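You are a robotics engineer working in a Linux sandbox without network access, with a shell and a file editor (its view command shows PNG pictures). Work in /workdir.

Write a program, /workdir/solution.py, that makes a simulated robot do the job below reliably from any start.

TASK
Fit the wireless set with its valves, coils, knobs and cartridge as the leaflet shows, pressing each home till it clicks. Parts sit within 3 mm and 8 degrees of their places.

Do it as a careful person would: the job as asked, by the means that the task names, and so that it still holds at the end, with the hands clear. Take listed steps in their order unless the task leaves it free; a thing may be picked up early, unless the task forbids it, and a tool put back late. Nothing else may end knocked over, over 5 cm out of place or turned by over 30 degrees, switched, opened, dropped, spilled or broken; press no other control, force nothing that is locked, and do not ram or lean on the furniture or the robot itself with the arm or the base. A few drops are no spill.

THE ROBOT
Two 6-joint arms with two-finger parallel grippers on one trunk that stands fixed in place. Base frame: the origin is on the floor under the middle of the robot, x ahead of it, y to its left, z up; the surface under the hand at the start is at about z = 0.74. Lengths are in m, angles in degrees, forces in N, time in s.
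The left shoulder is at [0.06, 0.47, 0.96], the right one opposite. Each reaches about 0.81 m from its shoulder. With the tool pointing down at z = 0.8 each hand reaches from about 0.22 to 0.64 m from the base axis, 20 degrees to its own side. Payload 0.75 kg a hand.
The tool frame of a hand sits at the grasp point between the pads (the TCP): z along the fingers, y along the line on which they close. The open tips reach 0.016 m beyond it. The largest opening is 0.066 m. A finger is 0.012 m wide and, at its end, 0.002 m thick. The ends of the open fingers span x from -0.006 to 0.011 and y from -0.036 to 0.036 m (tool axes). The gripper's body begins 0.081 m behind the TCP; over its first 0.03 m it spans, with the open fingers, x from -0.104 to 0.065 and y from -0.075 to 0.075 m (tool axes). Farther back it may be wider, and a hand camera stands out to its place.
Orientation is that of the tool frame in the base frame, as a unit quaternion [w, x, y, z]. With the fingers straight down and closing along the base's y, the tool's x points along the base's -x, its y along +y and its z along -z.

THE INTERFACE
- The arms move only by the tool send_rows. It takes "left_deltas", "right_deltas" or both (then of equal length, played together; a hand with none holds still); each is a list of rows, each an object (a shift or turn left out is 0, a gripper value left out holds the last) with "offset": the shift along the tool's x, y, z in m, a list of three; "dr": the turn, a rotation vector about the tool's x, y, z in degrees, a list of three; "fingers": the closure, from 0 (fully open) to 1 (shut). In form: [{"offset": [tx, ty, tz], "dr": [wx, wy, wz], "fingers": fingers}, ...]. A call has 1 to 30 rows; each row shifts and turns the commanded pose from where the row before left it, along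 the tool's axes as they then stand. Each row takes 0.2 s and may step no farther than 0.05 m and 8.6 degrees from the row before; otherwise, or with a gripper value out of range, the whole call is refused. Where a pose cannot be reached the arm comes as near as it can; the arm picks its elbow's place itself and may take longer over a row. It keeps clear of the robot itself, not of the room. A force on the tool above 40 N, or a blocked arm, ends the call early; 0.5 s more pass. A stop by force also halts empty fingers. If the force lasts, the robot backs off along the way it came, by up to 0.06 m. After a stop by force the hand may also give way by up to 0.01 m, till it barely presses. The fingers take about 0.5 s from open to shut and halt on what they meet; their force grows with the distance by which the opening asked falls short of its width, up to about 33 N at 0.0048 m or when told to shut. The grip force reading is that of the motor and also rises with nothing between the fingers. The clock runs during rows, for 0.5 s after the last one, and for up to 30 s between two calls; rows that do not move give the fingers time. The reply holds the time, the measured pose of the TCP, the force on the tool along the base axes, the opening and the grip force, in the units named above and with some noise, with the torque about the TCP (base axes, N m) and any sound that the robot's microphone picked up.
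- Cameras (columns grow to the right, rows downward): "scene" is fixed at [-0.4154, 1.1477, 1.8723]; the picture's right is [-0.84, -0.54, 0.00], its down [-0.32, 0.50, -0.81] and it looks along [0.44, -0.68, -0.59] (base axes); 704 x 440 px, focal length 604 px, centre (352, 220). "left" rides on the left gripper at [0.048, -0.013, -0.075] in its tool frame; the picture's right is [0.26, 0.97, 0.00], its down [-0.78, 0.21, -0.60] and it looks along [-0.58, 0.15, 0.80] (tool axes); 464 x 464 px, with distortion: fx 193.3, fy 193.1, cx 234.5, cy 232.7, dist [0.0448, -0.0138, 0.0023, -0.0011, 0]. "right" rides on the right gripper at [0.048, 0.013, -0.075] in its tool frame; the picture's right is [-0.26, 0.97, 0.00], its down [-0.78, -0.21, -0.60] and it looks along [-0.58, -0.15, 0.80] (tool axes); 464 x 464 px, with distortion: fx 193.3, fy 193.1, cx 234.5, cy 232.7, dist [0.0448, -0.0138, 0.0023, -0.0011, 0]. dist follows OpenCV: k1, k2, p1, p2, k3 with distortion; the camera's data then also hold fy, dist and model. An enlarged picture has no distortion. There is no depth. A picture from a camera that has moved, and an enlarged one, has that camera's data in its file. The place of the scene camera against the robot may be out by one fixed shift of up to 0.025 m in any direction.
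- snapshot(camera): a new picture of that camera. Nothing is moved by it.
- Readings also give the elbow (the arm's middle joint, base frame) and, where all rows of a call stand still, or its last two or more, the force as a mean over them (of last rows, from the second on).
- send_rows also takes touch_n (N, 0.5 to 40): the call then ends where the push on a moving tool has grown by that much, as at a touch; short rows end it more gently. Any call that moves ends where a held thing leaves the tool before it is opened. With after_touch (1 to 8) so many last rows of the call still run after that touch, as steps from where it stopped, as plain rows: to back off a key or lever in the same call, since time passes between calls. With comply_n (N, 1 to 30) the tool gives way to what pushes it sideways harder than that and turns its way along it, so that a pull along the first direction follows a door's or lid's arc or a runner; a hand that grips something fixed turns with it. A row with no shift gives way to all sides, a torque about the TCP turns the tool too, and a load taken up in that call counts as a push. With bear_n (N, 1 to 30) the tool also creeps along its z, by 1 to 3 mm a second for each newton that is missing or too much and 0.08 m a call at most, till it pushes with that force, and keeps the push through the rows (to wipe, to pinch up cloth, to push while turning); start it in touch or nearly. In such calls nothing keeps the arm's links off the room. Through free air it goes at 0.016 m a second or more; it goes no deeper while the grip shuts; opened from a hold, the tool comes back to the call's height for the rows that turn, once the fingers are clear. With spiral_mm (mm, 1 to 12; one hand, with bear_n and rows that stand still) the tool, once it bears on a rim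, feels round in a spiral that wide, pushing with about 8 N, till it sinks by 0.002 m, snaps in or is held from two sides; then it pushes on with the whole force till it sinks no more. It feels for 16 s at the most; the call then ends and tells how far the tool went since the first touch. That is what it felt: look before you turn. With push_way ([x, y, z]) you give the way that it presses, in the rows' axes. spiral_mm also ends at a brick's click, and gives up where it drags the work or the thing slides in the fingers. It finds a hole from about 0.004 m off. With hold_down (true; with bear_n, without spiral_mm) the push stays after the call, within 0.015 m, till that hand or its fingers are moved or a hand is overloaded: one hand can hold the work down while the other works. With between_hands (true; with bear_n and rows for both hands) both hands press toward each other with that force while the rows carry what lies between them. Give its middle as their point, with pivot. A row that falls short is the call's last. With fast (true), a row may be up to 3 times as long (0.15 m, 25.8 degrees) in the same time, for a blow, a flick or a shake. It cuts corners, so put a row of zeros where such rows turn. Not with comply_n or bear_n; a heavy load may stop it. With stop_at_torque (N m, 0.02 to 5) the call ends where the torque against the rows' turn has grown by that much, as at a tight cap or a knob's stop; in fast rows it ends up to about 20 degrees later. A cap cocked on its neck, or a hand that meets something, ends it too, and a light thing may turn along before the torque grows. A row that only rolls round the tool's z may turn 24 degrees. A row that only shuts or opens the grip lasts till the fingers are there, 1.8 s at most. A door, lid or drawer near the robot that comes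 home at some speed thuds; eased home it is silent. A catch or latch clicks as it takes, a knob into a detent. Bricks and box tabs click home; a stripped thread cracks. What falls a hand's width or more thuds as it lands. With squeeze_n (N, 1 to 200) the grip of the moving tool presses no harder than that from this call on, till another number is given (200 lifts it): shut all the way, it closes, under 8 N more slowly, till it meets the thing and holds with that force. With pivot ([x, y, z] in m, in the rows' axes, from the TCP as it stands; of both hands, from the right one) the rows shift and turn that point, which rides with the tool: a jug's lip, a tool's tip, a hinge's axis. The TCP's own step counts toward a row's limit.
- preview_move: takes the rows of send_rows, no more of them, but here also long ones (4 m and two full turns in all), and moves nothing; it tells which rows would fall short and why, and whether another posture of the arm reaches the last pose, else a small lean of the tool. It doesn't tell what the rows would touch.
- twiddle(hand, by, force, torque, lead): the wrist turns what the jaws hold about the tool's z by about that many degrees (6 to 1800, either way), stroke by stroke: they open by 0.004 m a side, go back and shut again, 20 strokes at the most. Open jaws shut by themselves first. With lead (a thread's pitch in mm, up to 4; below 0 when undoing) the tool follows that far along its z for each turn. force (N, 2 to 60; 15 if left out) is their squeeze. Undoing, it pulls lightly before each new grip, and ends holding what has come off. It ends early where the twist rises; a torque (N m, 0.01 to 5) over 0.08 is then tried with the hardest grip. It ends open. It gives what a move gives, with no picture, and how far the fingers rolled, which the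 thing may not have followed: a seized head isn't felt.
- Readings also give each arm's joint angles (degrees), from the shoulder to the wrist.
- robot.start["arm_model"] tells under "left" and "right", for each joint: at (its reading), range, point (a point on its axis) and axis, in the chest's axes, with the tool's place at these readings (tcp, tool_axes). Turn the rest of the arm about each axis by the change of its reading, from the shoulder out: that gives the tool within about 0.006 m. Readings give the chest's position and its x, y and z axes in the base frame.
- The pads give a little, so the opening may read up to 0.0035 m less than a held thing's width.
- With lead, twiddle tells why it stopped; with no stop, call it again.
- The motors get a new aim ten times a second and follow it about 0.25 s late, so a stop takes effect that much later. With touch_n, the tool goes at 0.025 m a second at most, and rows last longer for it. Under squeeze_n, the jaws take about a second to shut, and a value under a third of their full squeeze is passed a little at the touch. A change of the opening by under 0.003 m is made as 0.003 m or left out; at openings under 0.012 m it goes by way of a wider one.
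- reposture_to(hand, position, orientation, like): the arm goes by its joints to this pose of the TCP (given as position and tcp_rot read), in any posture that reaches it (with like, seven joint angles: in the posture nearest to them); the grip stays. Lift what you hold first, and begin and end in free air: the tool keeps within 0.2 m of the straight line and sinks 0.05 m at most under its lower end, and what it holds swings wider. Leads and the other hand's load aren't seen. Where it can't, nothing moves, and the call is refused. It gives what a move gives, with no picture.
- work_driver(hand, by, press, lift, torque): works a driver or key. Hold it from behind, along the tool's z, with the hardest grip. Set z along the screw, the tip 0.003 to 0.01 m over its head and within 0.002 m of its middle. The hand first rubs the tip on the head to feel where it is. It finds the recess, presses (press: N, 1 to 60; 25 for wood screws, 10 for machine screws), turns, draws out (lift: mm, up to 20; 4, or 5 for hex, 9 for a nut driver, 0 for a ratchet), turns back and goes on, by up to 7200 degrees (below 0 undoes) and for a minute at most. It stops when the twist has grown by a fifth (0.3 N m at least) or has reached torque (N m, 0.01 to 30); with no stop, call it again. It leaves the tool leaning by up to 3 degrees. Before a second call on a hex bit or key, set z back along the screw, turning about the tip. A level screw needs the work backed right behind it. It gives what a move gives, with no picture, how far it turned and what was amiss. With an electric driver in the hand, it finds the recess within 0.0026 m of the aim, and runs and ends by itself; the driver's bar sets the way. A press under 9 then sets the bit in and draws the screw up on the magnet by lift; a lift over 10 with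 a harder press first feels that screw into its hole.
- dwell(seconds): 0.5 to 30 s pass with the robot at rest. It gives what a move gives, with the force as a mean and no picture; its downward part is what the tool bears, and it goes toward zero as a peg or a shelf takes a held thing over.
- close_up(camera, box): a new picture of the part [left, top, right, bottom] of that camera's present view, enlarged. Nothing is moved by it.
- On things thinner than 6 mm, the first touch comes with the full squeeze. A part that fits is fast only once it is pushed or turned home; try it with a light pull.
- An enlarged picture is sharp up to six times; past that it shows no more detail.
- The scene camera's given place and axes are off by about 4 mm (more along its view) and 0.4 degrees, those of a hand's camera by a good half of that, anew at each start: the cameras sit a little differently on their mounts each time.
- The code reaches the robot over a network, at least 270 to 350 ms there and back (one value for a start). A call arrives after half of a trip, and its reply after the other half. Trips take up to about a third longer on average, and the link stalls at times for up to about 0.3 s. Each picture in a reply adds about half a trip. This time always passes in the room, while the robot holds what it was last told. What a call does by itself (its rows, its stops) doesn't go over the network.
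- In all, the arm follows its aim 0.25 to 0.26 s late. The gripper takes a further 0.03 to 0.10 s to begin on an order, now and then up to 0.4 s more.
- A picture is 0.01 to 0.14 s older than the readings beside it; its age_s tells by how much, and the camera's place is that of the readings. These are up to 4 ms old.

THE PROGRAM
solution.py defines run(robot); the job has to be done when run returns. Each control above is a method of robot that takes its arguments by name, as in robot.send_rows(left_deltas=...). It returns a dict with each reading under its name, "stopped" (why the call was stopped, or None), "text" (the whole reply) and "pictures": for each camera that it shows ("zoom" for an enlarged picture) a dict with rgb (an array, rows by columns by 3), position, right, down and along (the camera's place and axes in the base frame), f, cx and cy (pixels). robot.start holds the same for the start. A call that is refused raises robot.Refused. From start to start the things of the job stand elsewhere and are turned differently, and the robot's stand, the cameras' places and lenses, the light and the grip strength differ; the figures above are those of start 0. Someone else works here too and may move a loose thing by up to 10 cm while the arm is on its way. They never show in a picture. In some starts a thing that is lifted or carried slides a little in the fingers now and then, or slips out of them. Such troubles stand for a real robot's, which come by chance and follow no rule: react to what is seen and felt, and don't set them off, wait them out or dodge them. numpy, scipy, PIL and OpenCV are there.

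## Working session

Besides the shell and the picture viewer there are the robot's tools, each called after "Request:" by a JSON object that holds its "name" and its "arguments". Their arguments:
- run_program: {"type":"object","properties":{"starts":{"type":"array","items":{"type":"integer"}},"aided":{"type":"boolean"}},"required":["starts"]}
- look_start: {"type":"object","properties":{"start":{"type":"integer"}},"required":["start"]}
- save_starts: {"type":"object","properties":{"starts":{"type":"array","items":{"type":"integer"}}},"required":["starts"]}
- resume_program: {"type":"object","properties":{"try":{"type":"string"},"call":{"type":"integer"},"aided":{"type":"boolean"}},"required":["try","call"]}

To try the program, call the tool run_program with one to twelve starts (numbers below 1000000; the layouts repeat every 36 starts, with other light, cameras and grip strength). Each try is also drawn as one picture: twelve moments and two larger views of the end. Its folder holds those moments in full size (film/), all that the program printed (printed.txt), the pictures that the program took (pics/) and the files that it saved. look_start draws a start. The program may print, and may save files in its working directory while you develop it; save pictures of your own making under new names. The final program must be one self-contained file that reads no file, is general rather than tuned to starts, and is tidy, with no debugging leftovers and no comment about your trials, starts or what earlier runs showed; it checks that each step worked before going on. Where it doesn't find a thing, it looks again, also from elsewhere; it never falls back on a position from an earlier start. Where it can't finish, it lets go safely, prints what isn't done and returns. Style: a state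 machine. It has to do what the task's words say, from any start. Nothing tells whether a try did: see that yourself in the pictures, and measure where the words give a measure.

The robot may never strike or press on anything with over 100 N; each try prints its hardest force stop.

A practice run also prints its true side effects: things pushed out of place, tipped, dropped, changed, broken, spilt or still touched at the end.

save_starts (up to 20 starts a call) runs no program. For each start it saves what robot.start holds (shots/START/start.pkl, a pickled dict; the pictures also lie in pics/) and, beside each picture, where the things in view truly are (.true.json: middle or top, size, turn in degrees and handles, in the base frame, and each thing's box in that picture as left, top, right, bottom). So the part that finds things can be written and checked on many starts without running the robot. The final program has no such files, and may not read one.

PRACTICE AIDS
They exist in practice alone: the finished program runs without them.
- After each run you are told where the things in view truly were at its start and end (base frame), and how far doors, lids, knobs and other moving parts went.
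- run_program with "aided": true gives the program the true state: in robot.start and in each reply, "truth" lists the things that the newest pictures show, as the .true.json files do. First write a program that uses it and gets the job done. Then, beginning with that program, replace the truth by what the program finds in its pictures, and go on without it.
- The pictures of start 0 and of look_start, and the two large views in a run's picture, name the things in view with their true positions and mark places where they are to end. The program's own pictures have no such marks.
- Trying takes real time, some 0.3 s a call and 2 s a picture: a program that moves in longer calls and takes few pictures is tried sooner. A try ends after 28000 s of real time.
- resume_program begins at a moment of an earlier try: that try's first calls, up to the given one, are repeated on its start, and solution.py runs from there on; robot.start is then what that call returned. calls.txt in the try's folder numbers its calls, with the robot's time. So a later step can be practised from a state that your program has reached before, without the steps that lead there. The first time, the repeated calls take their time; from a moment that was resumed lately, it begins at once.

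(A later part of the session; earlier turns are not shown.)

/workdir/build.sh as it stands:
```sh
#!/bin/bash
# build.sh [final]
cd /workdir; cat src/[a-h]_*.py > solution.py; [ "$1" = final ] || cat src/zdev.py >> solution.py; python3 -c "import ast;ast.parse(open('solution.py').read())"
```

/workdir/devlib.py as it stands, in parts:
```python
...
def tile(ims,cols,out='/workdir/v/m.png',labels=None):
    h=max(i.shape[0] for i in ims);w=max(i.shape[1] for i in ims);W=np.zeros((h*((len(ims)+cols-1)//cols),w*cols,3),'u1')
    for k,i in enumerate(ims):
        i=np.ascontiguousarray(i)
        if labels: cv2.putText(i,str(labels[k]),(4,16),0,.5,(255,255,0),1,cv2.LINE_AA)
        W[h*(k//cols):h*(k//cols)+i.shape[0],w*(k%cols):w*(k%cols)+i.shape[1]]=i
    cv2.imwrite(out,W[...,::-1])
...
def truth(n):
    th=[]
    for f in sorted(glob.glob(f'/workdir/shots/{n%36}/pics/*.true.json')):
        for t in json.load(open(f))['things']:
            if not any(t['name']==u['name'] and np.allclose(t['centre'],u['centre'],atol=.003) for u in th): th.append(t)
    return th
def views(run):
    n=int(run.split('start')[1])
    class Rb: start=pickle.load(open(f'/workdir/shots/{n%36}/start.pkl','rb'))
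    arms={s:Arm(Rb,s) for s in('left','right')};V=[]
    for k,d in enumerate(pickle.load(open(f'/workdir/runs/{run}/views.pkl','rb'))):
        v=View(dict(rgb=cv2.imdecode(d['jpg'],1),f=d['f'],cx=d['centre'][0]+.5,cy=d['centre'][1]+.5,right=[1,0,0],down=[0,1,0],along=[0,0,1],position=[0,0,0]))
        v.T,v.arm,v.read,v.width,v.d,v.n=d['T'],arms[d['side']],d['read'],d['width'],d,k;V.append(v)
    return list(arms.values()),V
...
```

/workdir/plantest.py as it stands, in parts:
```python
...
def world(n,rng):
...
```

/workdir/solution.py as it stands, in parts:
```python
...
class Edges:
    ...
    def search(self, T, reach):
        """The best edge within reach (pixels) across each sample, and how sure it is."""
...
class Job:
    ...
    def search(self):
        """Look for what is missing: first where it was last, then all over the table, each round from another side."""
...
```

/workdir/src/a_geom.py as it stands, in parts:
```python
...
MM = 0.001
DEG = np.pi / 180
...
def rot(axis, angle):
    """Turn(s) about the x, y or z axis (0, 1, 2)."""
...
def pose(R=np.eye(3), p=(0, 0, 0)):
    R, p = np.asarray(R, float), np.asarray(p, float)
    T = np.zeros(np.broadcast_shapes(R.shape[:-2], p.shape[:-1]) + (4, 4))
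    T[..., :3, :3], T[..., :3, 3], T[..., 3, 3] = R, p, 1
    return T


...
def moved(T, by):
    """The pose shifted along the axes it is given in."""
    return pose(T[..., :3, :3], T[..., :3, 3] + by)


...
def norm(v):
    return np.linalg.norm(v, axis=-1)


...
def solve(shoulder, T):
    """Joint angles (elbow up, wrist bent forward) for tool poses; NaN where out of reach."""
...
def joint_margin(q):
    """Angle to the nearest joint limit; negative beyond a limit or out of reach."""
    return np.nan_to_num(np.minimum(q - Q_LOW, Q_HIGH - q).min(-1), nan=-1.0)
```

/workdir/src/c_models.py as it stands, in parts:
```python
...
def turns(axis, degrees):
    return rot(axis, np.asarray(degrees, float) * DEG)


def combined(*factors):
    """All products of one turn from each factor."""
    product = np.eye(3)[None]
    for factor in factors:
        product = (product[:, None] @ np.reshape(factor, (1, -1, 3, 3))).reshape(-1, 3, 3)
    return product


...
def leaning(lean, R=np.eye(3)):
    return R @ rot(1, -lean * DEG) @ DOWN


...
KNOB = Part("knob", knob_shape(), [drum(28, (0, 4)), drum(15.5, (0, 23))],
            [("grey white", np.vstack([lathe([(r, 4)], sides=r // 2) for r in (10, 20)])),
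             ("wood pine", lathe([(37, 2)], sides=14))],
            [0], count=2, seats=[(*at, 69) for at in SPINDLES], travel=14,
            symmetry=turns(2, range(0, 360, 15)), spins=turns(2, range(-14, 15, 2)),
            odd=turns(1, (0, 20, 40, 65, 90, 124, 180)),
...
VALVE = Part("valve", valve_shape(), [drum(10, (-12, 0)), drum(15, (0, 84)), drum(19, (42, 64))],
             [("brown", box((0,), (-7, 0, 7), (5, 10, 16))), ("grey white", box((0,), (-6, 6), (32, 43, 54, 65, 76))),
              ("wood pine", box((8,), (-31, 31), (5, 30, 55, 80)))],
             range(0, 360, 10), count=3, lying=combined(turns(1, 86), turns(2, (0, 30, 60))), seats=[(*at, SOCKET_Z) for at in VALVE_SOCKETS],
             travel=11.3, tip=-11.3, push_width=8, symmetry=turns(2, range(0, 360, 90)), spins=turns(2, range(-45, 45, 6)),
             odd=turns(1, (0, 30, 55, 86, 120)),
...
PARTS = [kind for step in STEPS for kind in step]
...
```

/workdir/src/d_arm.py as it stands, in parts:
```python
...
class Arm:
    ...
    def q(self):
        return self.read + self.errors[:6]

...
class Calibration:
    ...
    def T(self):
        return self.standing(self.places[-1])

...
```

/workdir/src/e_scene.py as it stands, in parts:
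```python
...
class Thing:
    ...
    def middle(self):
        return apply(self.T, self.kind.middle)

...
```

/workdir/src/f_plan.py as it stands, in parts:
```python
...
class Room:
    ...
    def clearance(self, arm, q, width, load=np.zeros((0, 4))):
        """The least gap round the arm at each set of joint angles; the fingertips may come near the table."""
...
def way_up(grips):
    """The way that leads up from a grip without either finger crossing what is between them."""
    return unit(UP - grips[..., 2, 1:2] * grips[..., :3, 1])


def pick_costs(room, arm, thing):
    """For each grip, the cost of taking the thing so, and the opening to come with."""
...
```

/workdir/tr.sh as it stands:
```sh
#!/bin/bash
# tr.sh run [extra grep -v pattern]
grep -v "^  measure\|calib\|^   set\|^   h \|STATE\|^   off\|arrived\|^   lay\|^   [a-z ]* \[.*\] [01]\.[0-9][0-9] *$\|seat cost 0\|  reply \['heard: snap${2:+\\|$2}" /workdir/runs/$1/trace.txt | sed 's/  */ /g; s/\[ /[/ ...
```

View /workdir/v/m.png

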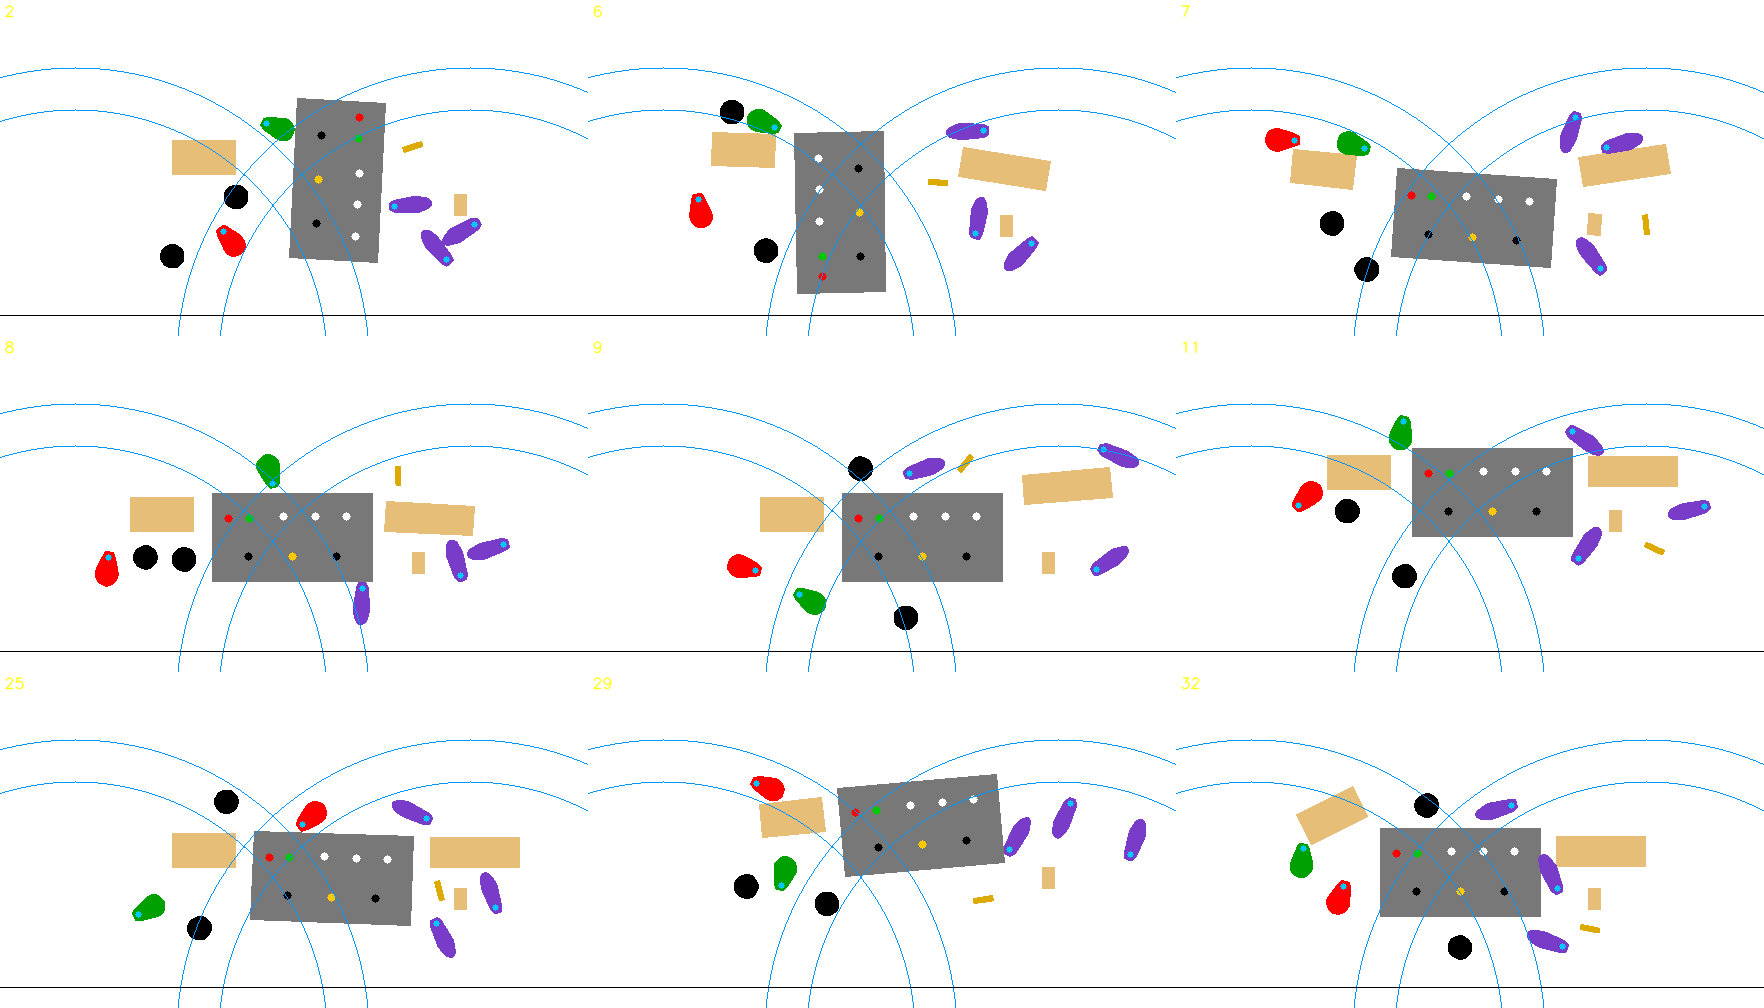

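```bash
cd /workdir && python3 - <<'E'
from plantest import *
print(sorted({t['name'] for n in range(36) for t in truth(n)}))
rng=np.random.default_rng(0)
def best(room,arms,G,width):
    out=[]
    for arm in arms:
        W=way_up(G);q=solve(arm.shoulder,moved(G[:,None],W[:,None]*np.array([0,.012,.03,.055])[:,None]))
        ok=joint_margin(q).min(-1)>0
        if not ok.any(): continue
        gap=room.clearance(arm,q[ok].reshape(-1,6),width).reshape(-1,4).min(1);i=np.argmax(np.minimum(gap,.008)+.01*np.minimum(joint_margin(q[ok]).min(-1),.2));g=G[ok][i]
        out.append('%s gap %.0f tilt %.0f roll %.0f camdown %d margin %.0f'%(arm.side[0],gap[i]/MM,np.arccos(-g[2,2])/DEG,np.arcsin(g[2,1])/DEG,g[2,0]<0,joint_margin(q[ok][i]).min()/DEG))
    return out
for n in range(36):
    arms,sc=world(n,rng)
    for t in sc.things:
        if t.kind not in PARTS: continue
        room=sc.room(without=t);c=min(pick_costs(room,a,t)[0].min() for a in arms)
        if c<3: continue
        print(n,t.kind.name,(t.middle/MM).round(),'D',[round(norm(t.middle[:2]-a.shoulder[:2])*1e3) for a in arms],'cost %.1f'%c)
        if t.kind is KNOB:
            for rolls,z,d in (((0,),14,9),((0,),18,12),((-12,0,12),18,12)):
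                R=combined(turns(2,range(0,360,5)),turns(0,rolls),[leaning(l) for l in range(-60,61,3)]);print('   ',rolls,z,best(room,arms,t.T@pose(R,(np.array([0,0,z])-R[:,:,2]*d)*MM),.040))
        elif 'coil' in t.kind.name:
            for rolls in ((0,),(-12,0,12)):
              G=[]
              for sw in range(-108+18,109,36):
                S=turns(0,sw);R=combined(S,[np.eye(3)]);p=S@np.array([-3,19.5,0])+(0,0,41.5)
                R=np.array([S@rot(2,r*DEG)@leaning(l)@rot(2,h) for r in rolls for l in range(45,136,4) for h in(0,np.pi)]);G.append(pose(R,(p-R[:,:,2]*11)*MM))
              G=np.concatenate(G);G=(t.T@t.kind.symmetry[:,None]@G).reshape(-1,4,4);print('    wall',rolls,best(room,arms,G,.024))
            G=np.concatenate([pose(R:=np.array([turns(0,sw)@leaning(l)@rot(2,h) for l in range(45,136,4) for h in(0,np.pi)]),(np.array([-3,0,41.5])-R[:,:,2]*11)*MM) for sw in range(-72,73,12)]);print('    ring',best(room,arms,(t.T@t.kind.symmetry[:,None]@G).reshape(-1,4,4),.059))
        elif t.kind is VALVE:
            for z,w in ((53,38),(12,30),(32,31),(70,30)):
                R=np.array([turns(2,s)@leaning(l)@rot(2,h) for s in range(0,360,7) for l in range(30,151,5) for h in(0,np.pi)]);print('    z',z,best(room,arms,t.T@pose(R,(np.array([0,0,z])-R[:,:,2]*11)*MM),w*MM+.008))
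E
```

```text
['cartridge rest', 'coil block', 'green coil', 'leaflet', 'radio valve', 'red coil', 'tuning knob', 'valve block', 'wireless set', 'yellow cartridge']
0 green coil [579. 129. 749.] D [621, 793] cost 4.7
    wall (0,) ['l gap 11 tilt 27 roll 1 camdown 1 margin 12']
    wall (-12, 0, 12) ['l gap 11 tilt 27 roll 1 camdown 1 margin 12']
    ring ['l gap 10 tilt 14 roll -0 camdown 0 margin 4']
1 red coil [648. 239. 749.] D [632, 921] cost 10.3
    wall (0,) ['l gap 9 tilt 27 roll 1 camdown 1 margin 13']
    wall (-12, 0, 12) ['l gap 9 tilt 25 roll -11 camdown 1 margin 12']
    ring ['l gap 10 tilt 29 roll -1 camdown 0 margin 12']
2 valve [ 331. -389.  758.] D [901, 283] cost 3.3
    z 53 ['r gap 4 tilt 41 roll -40 camdown 0 margin 38']
    z 12 ['r gap 5 tilt 40 roll -40 camdown 0 margin 30']
    z 32 ['r gap 4 tilt 47 roll -46 camdown 0 margin 36']
    z 70 ['r gap 8 tilt 36 roll 33 camdown 0 margin 30']
2 green coil [616. -11. 749.] D [735, 721] cost inf
    wall (0,) ['r gap -34 tilt 42 roll -1 camdown 0 margin 1']
    wall (-12, 0, 12) ['r gap -34 tilt 42 roll -1 camdown 0 margin 1']
    ring ['r gap -35 tilt 42 roll -1 camdown 0 margin 0']
5 valve [ 414. -381.  758.] D [922, 365] cost 5.4
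    z 53 ['r gap -2 tilt 38 roll 26 camdown 0 margin 17']
    z 12 ['r gap 4 tilt 40 roll -40 camdown 1 margin 13']
    z 32 ['r gap 5 tilt 47 roll -47 camdown 1 margin 14']
    z 70 ['r gap -1 tilt 12 roll -12 camdown 0 margin 11']
6 green coil [628. 231. 749.] D [616, 902] cost 9.9
    wall (0,) ['l gap 6 tilt 6 roll -1 camdown 1 margin 4']
    wall (-12, 0, 12) ['l gap 8 tilt 16 roll -13 camdown 1 margin 3']
    ring ['l gap 7 tilt 19 roll -1 camdown 1 margin 12']
7 valve [ 579. -412.  758.] D [1023, 522] cost 12.0
    z 53 ['r gap -4 tilt 19 roll -17 camdown 1 margin 1']
    z 12 ['r gap -7 tilt 10 roll -10 camdown 0 margin 12']
    z 32 ['r gap -5 tilt 11 roll -10 camdown 1 margin 12']
    z 70 ['r gap -1 tilt 12 roll -10 camdown 0 margin 9']
7 green coil [575. 227. 749.] D [569, 867] cost 7.3
    wall (0,) ['l gap 9 tilt 13 roll -1 camdown 1 margin 18']
    wall (-12, 0, 12) ['l gap 9 tilt 20 roll 11 camdown 1 margin 18']
    ring ['l gap 9 tilt 7 roll -1 camdown 1 margin 14']
8 green coil [597.   8. 749.] D [708, 719] cost inf
    wall (0,) ['l gap -19 tilt 42 roll -1 camdown 1 margin 1']
    wall (-12, 0, 12) ['l gap -19 tilt 42 roll -1 camdown 1 margin 1']
    ring ['l gap -25 tilt 43 roll -1 camdown 1 margin 0']
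9 knob [604.   1. 751.] D [718, 720] cost inf
    (0,) 14 ['l gap -11 tilt 60 roll 0 camdown 1 margin 1', 'r gap -15 tilt 54 roll 0 camdown 1 margin 0']
    (0,) 18 ['l gap -6 tilt 51 roll 0 camdown 1 margin 1', 'r gap -15 tilt 48 roll 0 camdown 1 margin 0']
    (-12, 0, 12) 18 ['l gap -6 tilt 51 roll 0 camdown 1 margin 1', 'r gap -15 tilt 48 roll 0 camdown 1 margin 0']
11 green coil [689. 113. 749.] D [723, 858] cost inf
    wall (0,) ['l gap -4 tilt 46 roll 0 camdown 1 margin 3']
    wall (-12, 0, 12) ['l gap 5 tilt 36 roll -13 camdown 0 margin 0']
    ring ['l gap 5 tilt 42 roll -1 camdown 0 margin 0']
12 red coil [560. 119. 749.] D [611, 773] cost 6.4
    wall (0,) ['l gap 6 tilt 2 roll -0 camdown 1 margin 3']
    wall (-12, 0, 12) ['l gap 8 tilt 12 roll -12 camdown 1 margin 14']
    ring ['l gap 8 tilt 6 roll -0 camdown 0 margin 0']
14 valve [ 437. -447.  758.] D [991, 378] cost 4.7
    z 53 ['r gap 4 tilt 44 roll -44 camdown 1 margin 20']
    z 12 ['r gap 3 tilt 51 roll -51 camdown 1 margin 14']
    z 32 ['r gap 4 tilt 51 roll -51 camdown 1 margin 16']
    z 70 ['r gap 7 tilt 51 roll -51 camdown 1 margin 21']
17 valve [ 428. -679.  758.] D [1206, 423] cost 3.9
    z 53 ['r gap 6 tilt 37 roll -32 camdown 1 margin 8']
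    z 12 ['r gap 6 tilt 32 roll -32 camdown 0 margin 29']
    z 32 ['r gap 7 tilt 32 roll -32 camdown 0 margin 31']
    z 70 ['r gap 6 tilt 35 roll -32 camdown 1 margin 11']
17 valve [ 527. -644.  758.] D [1208, 498] cost 4.7
    z 53 ['r gap 2 tilt 21 roll -3 camdown 0 margin 11']
    z 12 ['r gap 0 tilt 21 roll -3 camdown 0 margin 17']
    z 32 ['r gap -5 tilt 23 roll -10 camdown 0 margin 17']
    z 70 ['r gap 8 tilt 44 roll -38 camdown 0 margin 13']
19 green coil [604. 368. 749.] D [553, 999] cost 4.1
    wall (0,) ['l gap 11 tilt 1 roll 1 camdown 0 margin 12']
    wall (-12, 0, 12) ['l gap 9 tilt 20 roll -11 camdown 0 margin 14']
    ring ['l gap 11 tilt 7 roll 1 camdown 1 margin 12']
21 knob [641.  43. 751.] D [721, 775] cost 4.7
    (0,) 14 ['l gap 6 tilt 45 roll 0 camdown 1 margin 0']
    (0,) 18 ['l gap 9 tilt 45 roll 0 camdown 1 margin 2']
    (-12, 0, 12) 18 ['l gap 13 tilt 49 roll -12 camdown 1 margin 2']
24 valve [ 666. -362.  758.] D [1029, 616] cost 4.3
    z 53 ['r gap 3 tilt 20 roll -5 camdown 1 margin 6']
    z 12 ['r gap -4 tilt 25 roll -5 camdown 1 margin 11']
    z 32 ['r gap 1 tilt 20 roll -5 camdown 1 margin 9']
    z 70 ['r gap 9 tilt 15 roll -5 camdown 1 margin 2']
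25 red coil [576. -91. 749.] D [762, 640] cost inf
    wall (0,) ['r gap 11 tilt 17 roll -1 camdown 0 margin 2']
    wall (-12, 0, 12) ['r gap 8 tilt 24 roll 11 camdown 0 margin 4']
    ring ['r gap 3 tilt 18 roll -1 camdown 0 margin 2']
27 valve [ 369. -368.  758.] D [893, 325] cost 4.4
    z 53 ['r gap 5 tilt 36 roll 36 camdown 0 margin 13']
    z 12 ['r gap -4 tilt 29 roll -22 camdown 0 margin 29']
    z 32 ['r gap -2 tilt 34 roll 15 camdown 0 margin 15']
    z 70 ['r gap 8 tilt 36 roll 36 camdown 0 margin 12']
29 red coil [645. 222. 749.] D [635, 906] cost 12.4
    wall (0,) ['l gap 8 tilt 23 roll 1 camdown 1 margin 11']
    wall (-12, 0, 12) ['l gap 9 tilt 29 roll -11 camdown 1 margin 12']
    ring ['l gap 8 tilt 22 roll -1 camdown 0 margin 5']
32 knob [602.  53. 751.] D [684, 753] cost inf
    (0,) 14 ['l gap -6 tilt 42 roll 0 camdown 0 margin 1']
    (0,) 18 ['l gap -2 tilt 45 roll 0 camdown 0 margin 0']
    (-12, 0, 12) 18 ['l gap 3 tilt 27 roll 12 camdown 0 margin 0']
```

```bash
cd /workdir
./build.sh
```

```text
(no output)
```

Request:
{"name": "run_program", "arguments": {"starts": [0,1,3,13]}}

```text
start 0: the program ran to its end; ended at 1204 s after 814 calls; force stops 0; side effects: none; picture: runs/031_start0/film.png
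truly, at the start (base frame, m): wireless set middle [0.414, -0.041, 0.782], turned -94.0 degrees; radio valve middle [0.676, -0.481, 0.758], turned -41.0 degrees; radio valve middle [0.403, -0.458, 0.758], turned -50.0 degrees; radio valve middle [0.462, -0.536, 0.758], turned -84.0 degrees; red coil middle [0.325, 0.384, 0.749], turned 5.0 degrees; green coil middle [0.579, 0.129, 0.749], turned -155.0 degrees; tuning knob middle [0.373, 0.22, 0.751], turned 179.0 degrees; tuning knob middle [0.242, 0.245, 0.751], turned -23.0 degrees; yellow cartridge middle [0.34, -0.265, 0.746], turned -13.0 degrees; coil block middle [0.495, 0.264, 0.752], turned -90.0 degrees; cartridge rest middle [0.38, -0.346, 0.746], turned -90.0 degrees
truly, at the end (base frame, m): wireless set middle [0.414, -0.041, 0.782], turned -94.0 degrees; radio valve middle [0.455, -0.174, 0.858], turned 176.0 degrees; radio valve middle [0.466, -0.026, 0.857], turned 176.0 degrees; radio valve middle [0.461, -0.099, 0.858], turned 176.0 degrees; red coil middle [0.471, 0.107, 0.847], turned -94.0 degrees; green coil middle [0.467, 0.058, 0.847], turned -94.0 degrees; tuning knob middle [0.377, 0.067, 0.821], turned 86.0 degrees; tuning knob middle [0.361, -0.142, 0.821], turned 24.0 degrees; cartridge rest middle [0.38, -0.346, 0.746], turned -90.0 degrees

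start 1: the program ran to its end; ended at 2014 s after 1419 calls; force stops 0; side effects: none; picture: runs/031_start1/film.png
truly, at the start (base frame, m): wireless set middle [0.431, -0.049, 0.782], turned -89.0 degrees; radio valve middle [0.319, -0.337, 0.758], turned 106.0 degrees; radio valve middle [0.587, -0.308, 0.758], turned -15.0 degrees; radio valve middle [0.567, -0.457, 0.758], turned -10.0 degrees; red coil middle [0.648, 0.239, 0.749], turned -106.0 degrees; green coil middle [0.275, 0.332, 0.749], turned 154.0 degrees; tuning knob middle [0.431, 0.331, 0.751], turned 62.0 degrees; tuning knob middle [0.298, 0.251, 0.751], turned 161.0 degrees; yellow cartridge middle [0.366, -0.43, 0.746], turned 133.0 degrees; cartridge rest middle [0.381, -0.346, 0.746], turned -92.0 degrees; valve block middle [0.49, -0.381, 0.752], turned -90.0 degrees; coil block middle [0.558, 0.278, 0.752], turned -81.0 degrees; leaflet middle [0.751, -0.081, 0.873], turned -94.0 degrees
truly, at the end (base frame, m): wireless set middle [0.431, -0.049, 0.782], turned -89.0 degrees; radio valve middle [0.481, -0.103, 0.857], turned -89.0 degrees; radio valve middle [0.481, -0.028, 0.857], turned -179.0 degrees; radio valve middle [0.483, -0.178, 0.858], turned -179.0 degrees; red coil middle [0.473, 0.104, 0.847], turned -89.0 degrees; green coil middle [0.474, 0.055, 0.847], turned 92.0 degrees; tuning knob middle [0.388, -0.155, 0.821], turned 61.0 degrees; tuning knob middle [0.384, 0.055, 0.821], turned 61.0 degrees; yellow cartridge middle [0.386, -0.05, 0.816], turned -89.0 degrees; cartridge rest middle [0.381, -0.346, 0.746], turned -92.0 degrees; valve block middle [0.49, -0.381, 0.752], turned -90.0 degrees

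start 3: the program ran to its end; ended at 2449 s after 1678 calls; force stops 0; side effects: none; picture: runs/031_start3/film.png
truly, at the start (base frame, m): wireless set middle [0.44, -0.046, 0.782], turned -90.0 degrees; radio valve middle [0.55, -0.527, 0.757], turned -147.0 degrees; radio valve middle [0.34, -0.287, 0.758], turned 17.0 degrees; radio valve middle [0.618, -0.436, 0.758], turned 5.0 degrees; red coil middle [0.359, 0.37, 0.749], turned -101.0 degrees; green coil middle [0.37, 0.274, 0.749], turned 62.0 degrees; tuning knob middle [0.574, 0.395, 0.751], turned 119.0 degrees; tuning knob middle [0.236, 0.108, 0.751], turned 174.0 degrees; yellow cartridge middle [0.25, -0.033, 0.746], turned -179.0 degrees; coil block middle [0.495, 0.264, 0.752], turned -90.0 degrees; leaflet middle [0.669, 0.065, 0.873], turned -90.0 degrees; cartridge rest middle [0.38, -0.346, 0.746], turned -90.0 degrees
truly, at the end (base frame, m): wireless set middle [0.44, -0.046, 0.782], turned -90.0 degrees; radio valve middle [0.489, -0.174, 0.858], turned 0.0 degrees; radio valve middle [0.49, -0.026, 0.857], turned 180.0 degrees; radio valve middle [0.49, -0.101, 0.858], turned 180.0 degrees; red coil middle [0.485, 0.106, 0.847], turned 89.0 degrees; green coil middle [0.485, 0.057, 0.847], turned 90.0 degrees; tuning knob middle [0.395, 0.059, 0.821], turned 30.0 degrees; tuning knob middle [0.395, -0.151, 0.821], turned 89.0 degrees; yellow cartridge middle [0.395, -0.045, 0.816], turned -90.0 degrees; cartridge rest middle [0.38, -0.346, 0.746], turned -90.0 degrees; valve block middle [0.506, -0.371, 0.752], turned -72.0 degrees

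start 13: the program ran to its end; ended at 1285 s after 896 calls; force stops 0; side effects: none; picture: runs/031_start13/film.png
truly, at the start (base frame, m): wireless set middle [0.404, -0.077, 0.782], turned -91.0 degrees; radio valve middle [0.238, -0.116, 0.758], turned 88.0 degrees; radio valve middle [0.256, -0.388, 0.758], turned -126.0 degrees; radio valve middle [0.279, -0.443, 0.757], turned -87.0 degrees; red coil middle [0.325, 0.293, 0.749], turned 22.0 degrees; green coil middle [0.371, 0.335, 0.749], turned -25.0 degrees; tuning knob middle [0.262, 0.192, 0.751], turned -141.0 degrees; tuning knob middle [0.554, 0.29, 0.751], turned 29.0 degrees; yellow cartridge middle [0.582, -0.371, 0.746], turned -118.0 degrees; coil block middle [0.43, 0.209, 0.752], turned -94.0 degrees; cartridge rest middle [0.331, -0.396, 0.746], turned -90.0 degrees; valve block middle [0.44, -0.431, 0.752], turned -90.0 degrees; leaflet middle [0.682, -0.056, 0.873], turned -93.0 degrees
truly, at the end (base frame, m): wireless set middle [0.404, -0.077, 0.782], turned -91.0 degrees; radio valve middle [0.453, -0.133, 0.857], turned 179.0 degrees; radio valve middle [0.455, -0.058, 0.857], turned 89.0 degrees; radio valve middle [0.454, -0.21, 0.858], turned 179.0 degrees; red coil middle [0.451, 0.074, 0.847], turned -89.0 degrees; green coil middle [0.45, 0.025, 0.847], turned 90.0 degrees; tuning knob middle [0.358, -0.182, 0.821], turned -60.0 degrees; tuning knob middle [0.36, 0.028, 0.821], turned -61.0 degrees; yellow cartridge middle [0.359, -0.077, 0.816], turned 89.0 degrees; cartridge rest middle [0.331, -0.396, 0.746], turned -90.0 degrees; valve block middle [0.44, -0.431, 0.752], turned -90.0 degrees
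```

```bash
cd /workdir
cp solution.py v/solution_031.py; cat > sm.py <<'E'
#!/usr/bin/env python3
import sys,glob,re
for d in sorted(glob.glob('/workdir/runs/%s_*'%sys.argv[1]),key=lambda s:int(s.split('start')[1])):
    o=[];n=0;last=''
    for l in open(d+'/trace.txt'):
        w=l.split()
        if not w: continue
        if w[0]=='MOVE': t=('>' if 'transfer' in l else '~' if 'drag' in l else '')+w[1][0].upper()+re.search('left|right',l).group()[0]; o.append(' '+t)
        elif w[0]=='ENTRY': o.append('e')
        elif w[0]=='PRESSED': o.append('*' if 'True' in l else 'p')
        elif w[0]=='STATE' and w[1] in('push_home','search','relocate','inspect','lay_down','drag'): o.append({'push_home':'P','search':'S','relocate':'L','inspect':' I','lay_down':'_','drag':'~'}[w[1]])
        elif w[0]=='CHECK':
            v=re.findall(r'-?\d+\.\d*',l.split('[')[1].split(']')[0]);m=float(l.split('merit')[1].split()[0])
            if m<.5 or abs(float(v[2]))>3 or 'False' in l: o.append('(z%s m%.2f%s)'%(v[2],m,'' if 'True' in l else ' no'))
        elif w[0]=='TROUBLE': o.append(' !'+re.sub('the | commanded.*|stopped in row','',l[8:].strip())[:70]+'!')
        elif w[0]=='reply' and('thud' in l or 'pop' in l): o.append('[%s]'%('thud' if 'thud' in l else 'pop'))
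        elif w[0]=='cpu': o.append(' cpu%.0f'%float(w[1]))
    s=re.sub(r'(.)\1{3,}',lambda m:'%s×%d'%(m.group(1),len(m.group(0))),''.join(o));s=re.sub(r'(( ![^!]*!)\2{2,})',lambda m:'%s×%d'%(m.group(2),len(m.group(1))//len(m.group(2))),s)
    print(d.split('/')[-1],s,'|',open(d+'/printed.txt').read().strip().replace('\n',' / ')[-600:])
E
chmod +x sm.py; ./sm.py 031
```

```text
031_start0  Cree* Kleepp* Kl Kl Kl Klepp* Gl !left arm was stopped:  5 (left hand): held thing left tool; commanded ! Rl !left arm was stopped:  8 (left hand): held thing left tool; commanded !S Rleep*S >Gl_ Glep* Vre×4p* Vrep×5* Vrepep* I(z-0.1 m0.36) cpu143 | 
031_start1  Crep×4(z1.7 m0.67 no)P(z5.2 m0.63 no)(z3.4 m0.64) Klepp* Klep* >Gl_ Glep* >Rl !fingers missed red coil! >Rl_ Rl !left arm was stopped:  9 (left hand): held thing left tool; commanded !SS Rlepe×4p* Vrepp* Vre×12_ Vr !right arm was stopped: out of reach! Vre×5pp* >Vr_ Vre×12_ Vreeepp* I cpu221 | 
031_start3  Cre×4p×4(z2.2 m0.75 no)P(z0.8 m0.59 no) Klep* Kr Kreeppp* Glep* Rlep* Vreeppp* Vr Vre×6p×6(z2. m0.59 no)P(z3.1 m0.60 no) >Vr >VrS×13 Vr >Vr_ Vreppe×11_ Vreepeeepe×5peep_ Vre×6ppeep×4*(z2. m0.08) I(z3.1 m0.46) cpu298 | 
031_start13  Cre* Kleppp* Kl Klep* Gleeep* Rlep* Vr >Vr_ Vreeep* >Vr_ Vre×4pp* >Vr_ Vre×5p×4* I(z3.4 m0.58)(z3.2 m0.52) cpu164 | 
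```

```bash
cd /workdir && ./tr.sh 031_start1 '^ *press ' | grep -n "" | sed -n '/MOVE valve/,$p' | cut -d: -f2- | cut -c1-110 | head -90
```

```text
MOVE valve right 0.1 [578.1 -308.2 756.9] 
 grip right 0.1 opening 56 tilt 35 True
at grip [0.8 -0.2 0.3 1.6 -0.4 1.1] [-6.2 -0.4 3.4]
width 35.8 38.0
held 298 [-0. 1.7 -1.2 0.5 0.7 0.4] merit 0.73
held 299 [0.1 -0.4 -0.7 0.5 0.9 -0. ] merit 0.62
 ENTRY valve 1 [-1.6 0.1 0.7] aside [-0.8 0.1 0. ] bias [0. 0. 0.]
 PRESSED height 7.7 tilt 1.0 slid 0.3 False
 PRESSED height 5.8 tilt 1.1 slid 0.2 False
 PRESSED height 1.8 tilt 1.0 slid 0.4 True
 CHECK valve 315 [-0.2 -0.2 -0.9 0.6 0.2 -0.1] merit 0.52 clicked True
MOVE valve right 1.8 [312.3 -335.5 756.8] 
 grip right 1.7 opening 56 tilt 18 True
at grip [-3.1 2.1 0. -0.5 0.5 0.5] [1.6 -1.1 1.1]
width 35.2 38.0
held 325 [-0.3 2.4 -2.1 1. 0.5 -1.3] merit 0.77
held 326 [0.2 -0.1 0.3 0.1 -1.1 -0.1] merit 0.60
 ENTRY valve 1 [-0.4 -0.1 -1.3] aside [-2.3 0.8 -0. ] bias [0. 0. 0.]
 ENTRY valve 2 [-0.3 -0.2 -1.3] aside [-2.3 0.8 0. ] bias [0.9 -0.5 -0.6]
 ENTRY valve 3 [3. -1.8 0.5] aside [3.9 -2.2 0. ] bias [1.5 -0.7 -1. ]
 ENTRY valve 4 [-0.4 -0. -1.1] aside [-2. 0.8 0. ] bias [0.3 -0.2 -0.2]
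 ENTRY valve 5 [-0.7 0.1 -1.1] aside [-2.5 1. 0. ] bias [1. -0.5 -0.6]
 ENTRY valve 6 [-0.7 0.1 -1. ] aside [-2.2 0.8 0. ] bias [1.4 -0.7 -0.9]
 ENTRY valve 7 [-0.9 0.5 -1.8] aside [-4. 2. 0.] bias [1.5 -0.7 -0.9]
 ENTRY valve 8 [-0. 0.3 -1.1] aside [-1.9 1.2 0. ] bias [1.5 -0.7 -0.9]
 ENTRY valve 9 [0.1 0.3 -1.3] aside [-2.2 1.5 0. ] bias [1.7 -0.8 -1. ]
 ENTRY valve 10 [2.4 -1.2 0.9] aside [4.2 -2.1 0. ] bias [2. -1. -1.2]
 ENTRY valve 11 [0. 0.6 -0.6] aside [-1.2 1.2 0. ] bias [0.1 -0.1 -0.1]
 ENTRY valve 12 [1.6 -0.5 0.8] aside [3.2 -1.4 0. ] bias [0.7 -0.3 -0.4]
held 409 [-0.5 0.7 -2.8 0.3 -0.6 -0.5] merit 0.52
MOVE valve right 1.9 [273.8 -73.3 758.3] 
 grip right 1.0 opening 56 tilt 16 True
 reply ["right hand out of reach, approached as far as the arm can: row 1 (row 1: the arm would meet the robot
TROUBLE the right arm was stopped: out of reach
MOVE valve right 1.9 [557.4 -456.7 756.7] 
 grip right 1.3 opening 56 tilt 41 True
at grip [0.5 0.5 -0. -0.8 0.6 -0.7] [2.6 -1. 1.7]
width 35.5 38.0
held 432 [-0.5 0.1 -2.1 -0.4 1. -1.7] merit 0.73
held 433 [-1. 0.9 3.3 -4.8 -13.9 -1.9] merit 0.69
 ENTRY valve 1 [-1.9 0.4 0.5] aside [-1.5 0.2 0. ] bias [0. 0. 0.]
 ENTRY valve 2 [0.7 1.2 2.1] aside [2.3 0.4 0. ] bias [-0.2 0.1 0.2]
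 ENTRY valve 3 [0. 0.5 2.3] aside [1.9 -0.3 0. ] bias [-0.9 0.4 1.2]
 ENTRY valve 4 [-2. 1.2 0.8] aside [-1.4 1. 0. ] bias [-1.4 0.6 1.7]
 respun 0.27 44 [0.3 -0.2 -0.1 -0.5 -0.5 3.6] (0.5, 46)
 respun 0.29 45 [0.2 0. -0.3 0.6 -0.1 3.5] (0.23255813953488372, 43)
 ENTRY valve 5 [-2. 0.7 1. ] aside [-1.3 0.3 0. ] bias [-1. 0.4 1.2]
 PRESSED height 7.4 tilt 1.6 slid 0.4 False
 PRESSED height 5.1 tilt 2.1 slid 0.4 False
 PRESSED height 0.3 tilt 5.1 slid 1.2 True
 CHECK valve 477 [-0.3 0.1 -0.5 -0.1 -0.1 -0.1] merit 0.50 clicked True
MOVE valve right 2.4 [274. -74. 758.4] transfer
 grip right 2.6 opening 56 tilt 7 True
at grip [-0. -0. 0.2 -3.2 -0.1 -1.3] [-0.3 2.2 3.3]
width 36.1 38.0
held 488 [0.6 0.9 -1.5 -0.2 -0.3 0.5] merit 0.46
held 489 [-0. -0. -0.1 -0.1 1.6 -0.5] merit 0.53
MOVE valve right 0.1 [236.5 -245.3 759.8] 
 grip right 0.1 opening 56 tilt 36 True
at grip [0.1 0.2 0.4 0.2 0.6 0.9] [1.7 -0.4 2.2]
width 35.6 38.0
held 500 [0.4 0.2 -0.5 0.9 0.9 0.4] merit 0.56
held 501 [-0.9 -0.1 -0. -0.1 0.6 0.1] merit 0.69
 ENTRY valve 1 [1.9 1.7 1.6] aside [3.8 2.2 -0. ] bias [0. 0. 0.]
 ENTRY valve 2 [-1.8 -0.7 0.1] aside [-1.7 -0.7 0. ] bias [-0.9 -0.2 0.8]
 ENTRY valve 3 [-1.9 -0.7 -0.6] aside [-2.6 -0.9 0. ] bias [-0.5 -0.1 0.5]
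 ENTRY valve 4 [0.5 0.5 2. ] aside [2.9 1.1 0. ] bias [0.1 0. -0.1]
 ENTRY valve 5 [-2. -0.7 -0.6] aside [-2.7 -0.9 0. ] bias [-1.1 -0.3 1. ]
 ENTRY valve 6 [-1.9 -0.6 -0.2] aside [-2.1 -0.7 0. ] bias [-0.2 -0.1 0.2]
 ENTRY valve 7 [-0.2 2.1 2. ] aside [2.1 2.8 0. ] bias [0. 0. -0.]
 ENTRY valve 8 [-0.7 2. 2.2] aside [2.1 2.7 0. ] bias [-1.2 -0.3 1. ]
 ENTRY valve 9 [-1.9 -0.7 -0.3] aside [-2.2 -0.7 0. ] bias [-1.9 -0.5 1.6]
 ENTRY valve 10 [-1.6 1.5 2. ] aside [0.6 2.1 0. ] bias [-0.8 -0.2 0.7]
 ENTRY valve 11 [-1.4 1.4 2.3] aside [1.2 2.1 0. ] bias [-1.5 -0.4 1.3]
 ENTRY valve 12 [-2.1 -0.7 0.6] aside [-1.4 -0.5 0. ] bias [-2.1 -0.5 1.8]
held 586 [0.3 -0.5 0.2 2.1 -3.7 -1.1] merit 0.63
MOVE valve right 1.2 [235.8 -244.1 759.4] 
 grip right 1.1 opening 56 tilt 36 True
at grip [0.3 -0. -0.2 -0.7 -0. -0.6] [-5. -1.3 2.6]
width 35.8 38.0
held 597 [0.5 0.9 -0.8 0.3 0.3 -0.4] merit 0.57
 seat cost 1.2
held 598 [-0.9 -0.2 0.1 -0.2 1. 0.3] merit 0.67
 ENTRY valve 1 [-1.8 -0.6 0.1] aside [-1.7 -0.6 0. ] bias [0. 0. 0.]
 ENTRY valve 2 [-1.9 -0.7 0.2] aside [-1.7 -0.6 0. ] bias [-0.1 -0. 0.1]
 ENTRY valve 3 [-1.7 -0.6 0.4] aside [-1.2 -0.5 0. ] bias [-0.1 -0. 0.1]
 PRESSED height 10.2 tilt 1.1 slid 0.1 False
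 PRESSED height 7.1 tilt 0.7 slid 0.2 False
 PRESSED height 1.7 tilt 1.3 slid 0.3 True
 CHECK valve 628 [0.6 -1.9 -0.5 1.3 -2.1 94. ] merit 0.52 clicked True
```

```bash
cd /workdir && for r in 031_start0 031_start1; do ./tr.sh $r '^ *press ' | grep -B6 "^TROUBLE" | cut -c1-250; echo; done; grep -h "out of reach" runs/031_start1/trace.txt | head -1; grep -c "" runs/031_start0/calls.txt; grep -n -B3 "left the tool" runs/031_start0/calls.txt | cut -c1-200 | head -20
```

```text
MOVE green coil left 4.7 [592.1 129.8 749.5] 
 grip left 3.8 opening 66 tilt 22 True
at grip [3.6 3.2 -7.4 -1.2 0.1 0. ] [5.4 -4.5 11.3]
width 50.7 51.0
held 159 [1.3 1.3 0.5 0.8 -0.5 -1. ] merit 0.78
 reply ['stopped in row 5 (left hand): the held thing left the tool; the commanded pose is now the measured one']
TROUBLE the left arm was stopped: stopped in row 5 (left hand): the held thing left the tool; the commanded pose is now the measured one
MOVE red coil left 0.0 [333.5 384.7 750.1] 
 grip left 0.0 opening 66 tilt 41 True
at grip [-0.6 -0.4 -1.1 0.4 -1.4 0. ] [0.4 0.1 1.9]
width 50.3 51.0
held 166 [0.7 0.1 0.7 -0. 0. 0.1] merit 0.79
 reply ['stopped in row 8 (left hand): the held thing left the tool; the commanded pose is now the measured one']
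TROUBLE the left arm was stopped: stopped in row 8 (left hand): the held thing left the tool; the commanded pose is now the measured one

 PRESSED height 1.0 tilt 0.3 slid 0.2 True
 CHECK green coil 191 [-0.8 0.1 1.4 -0. 0.1 0.8] merit 0.87 clicked True
MOVE red coil left 11.6 [639.4 237.1 751.8] transfer
 grip left 12.7 opening 66 tilt 32 True
at grip [7.8 3.1 -7.5 -1.6 0.7 -0.8] [8.3 -4.5 12.9]
width 11.6 51.0
TROUBLE the fingers missed the red coil
--
held 207 [0.1 -0. -0.2 -0.3 0. -0. ] merit 0.76
MOVE red coil left 0.0 [413.9 306.8 749.7] 
 grip left 0.0 opening 66 tilt 41 True
at grip [-0.9 0. 0.1 -0.6 0.1 -0.2] [-3.7 3.7 3.2]
width 50.5 51.0
 reply ['stopped in row 9 (left hand): the held thing left the tool; the commanded pose is now the measured one']
TROUBLE the left arm was stopped: stopped in row 9 (left hand): the held thing left the tool; the commanded pose is now the measured one
--
 ENTRY valve 11 [0. 0.6 -0.6] aside [-1.2 1.2 0. ] bias [0.1 -0.1 -0.1]
 ENTRY valve 12 [1.6 -0.5 0.8] aside [3.2 -1.4 0. ] bias [0.7 -0.3 -0.4]
held 409 [-0.5 0.7 -2.8 0.3 -0.6 -0.5] merit 0.52
MOVE valve right 1.9 [273.8 -73.3 758.3] 
 grip right 1.0 opening 56 tilt 16 True
 reply ["right hand out of reach, approached as far as the arm can: row 1 (row 1: the arm would meet the robot's body; short by 0.006 m and 0.0 degrees)"]
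TROUBLE the right arm was stopped: out of reach

  reply ["right hand out of reach, approached as far as the arm can: row 1 (row 1: the arm would meet the robot's body; short by 0.006 m and 0.0 degrees)"]
814
```

```bash
cd /workdir && sed -n '/MOVE green coil left 4.7/,/STATE approach/p' runs/031_start0/trace.txt | head -3; awk '/MOVE green coil left 4.7/{f=1} f{print} /MOVE red coil/{c++} c==2{exit}' runs/031_start0/trace.txt | grep "STATE\|measure\|held\|grip" | cut -c1-100; cat > t1.py <<'E'
from devlib import *
import glob
ims=[];lab=[]
for run,ns in(('031_start0',(158,159,160,165,166,167)),):
  arms,V=views(run)
  for n in ns: ims.append(cv2.resize(V[n].rgb,(464,464)));lab.append(n)
tile(ims,3,labels=lab)
E
python3 t1.py
```

```text
MOVE green coil left 4.7 [592.1 129.8 749.5] 
STATE approach t=375
STATE approach t=375
  measure 151 leaflet [776.9 -16.2 873. ] merit 0.96 known
  measure 152 leaflet [777.1 175.  874.4] merit 0.98 
  measure 153 cartridge rest [531.5 242.  746. ] merit 0.00 
  measure 154 cartridge rest [507.5 246.  746. ] merit 0.00 
  measure 155 green coil [589.8 130.9 751. ] merit 0.77 known
  measure 156 valve [605.8 137.8 758. ] merit 0.03 
  measure 157 green coil [589.7 131.  751. ] merit 0.80 known
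   grip left 3.8 opening 66 tilt 22 True
STATE grasp t=384
  measure 158 green coil [589.8 130.6 750.8] merit 0.78 known
at grip [ 3.6  3.2 -7.4 -1.2  0.1  0. ] [ 5.4 -4.5 11.3]
held 159 [ 1.3  1.3  0.5  0.8 -0.5 -1. ] merit 0.78
STATE carry t=406
  reply ['stopped in row 5 (left hand): the held thing left the tool; the commanded pose is now the 
TROUBLE the left arm was stopped: stopped in row 5 (left hand): the held thing left the tool; the co
STATE recover t=410
STATE plan t=411
STATE approach t=411
  measure 161 leaflet [375.5 557.9 871.8] merit 0.02 
  measure 162 red coil [332.3 384.2 750.1] merit 0.83 known
  measure 163 valve [308.2 382.8 758.1] merit 0.07 
  measure 164 red coil [332.3 384.1 749.9] merit 0.83 known
   grip left 0.0 opening 66 tilt 41 True
STATE grasp t=419
  measure 165 red coil [332.4 384.4 750.3] merit 0.84 known
at grip [-0.6 -0.4 -1.1  0.4 -1.4  0. ] [0.4 0.1 1.9]
held 166 [ 0.7  0.1  0.7 -0.   0.   0.1] merit 0.79
STATE carry t=438
  reply ['stopped in row 8 (left hand): the held thing left the tool; the commanded pose is now the 
TROUBLE the left arm was stopped: stopped in row 8 (left hand): the held thing left the tool; the co
STATE recover t=442
STATE plan t=444
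STATE search t=444
  measure 168 cartridge rest [483.  333.  745.3] merit 0.27 
  measure 169 cartridge rest [537.4 332.7 745.9] merit 0.64 
  measure 170 red coil [375.3 273.  750.5] merit 0.80 
  measure 171 red coil [375.7 245.7 770.7] merit 0.13 
  measure 172 green coil [633.7 547.5 765.6] merit 0.09 
  measure 173 green coil [668.1 562.7 756.5] merit 0.00 
STATE plan t=452
```

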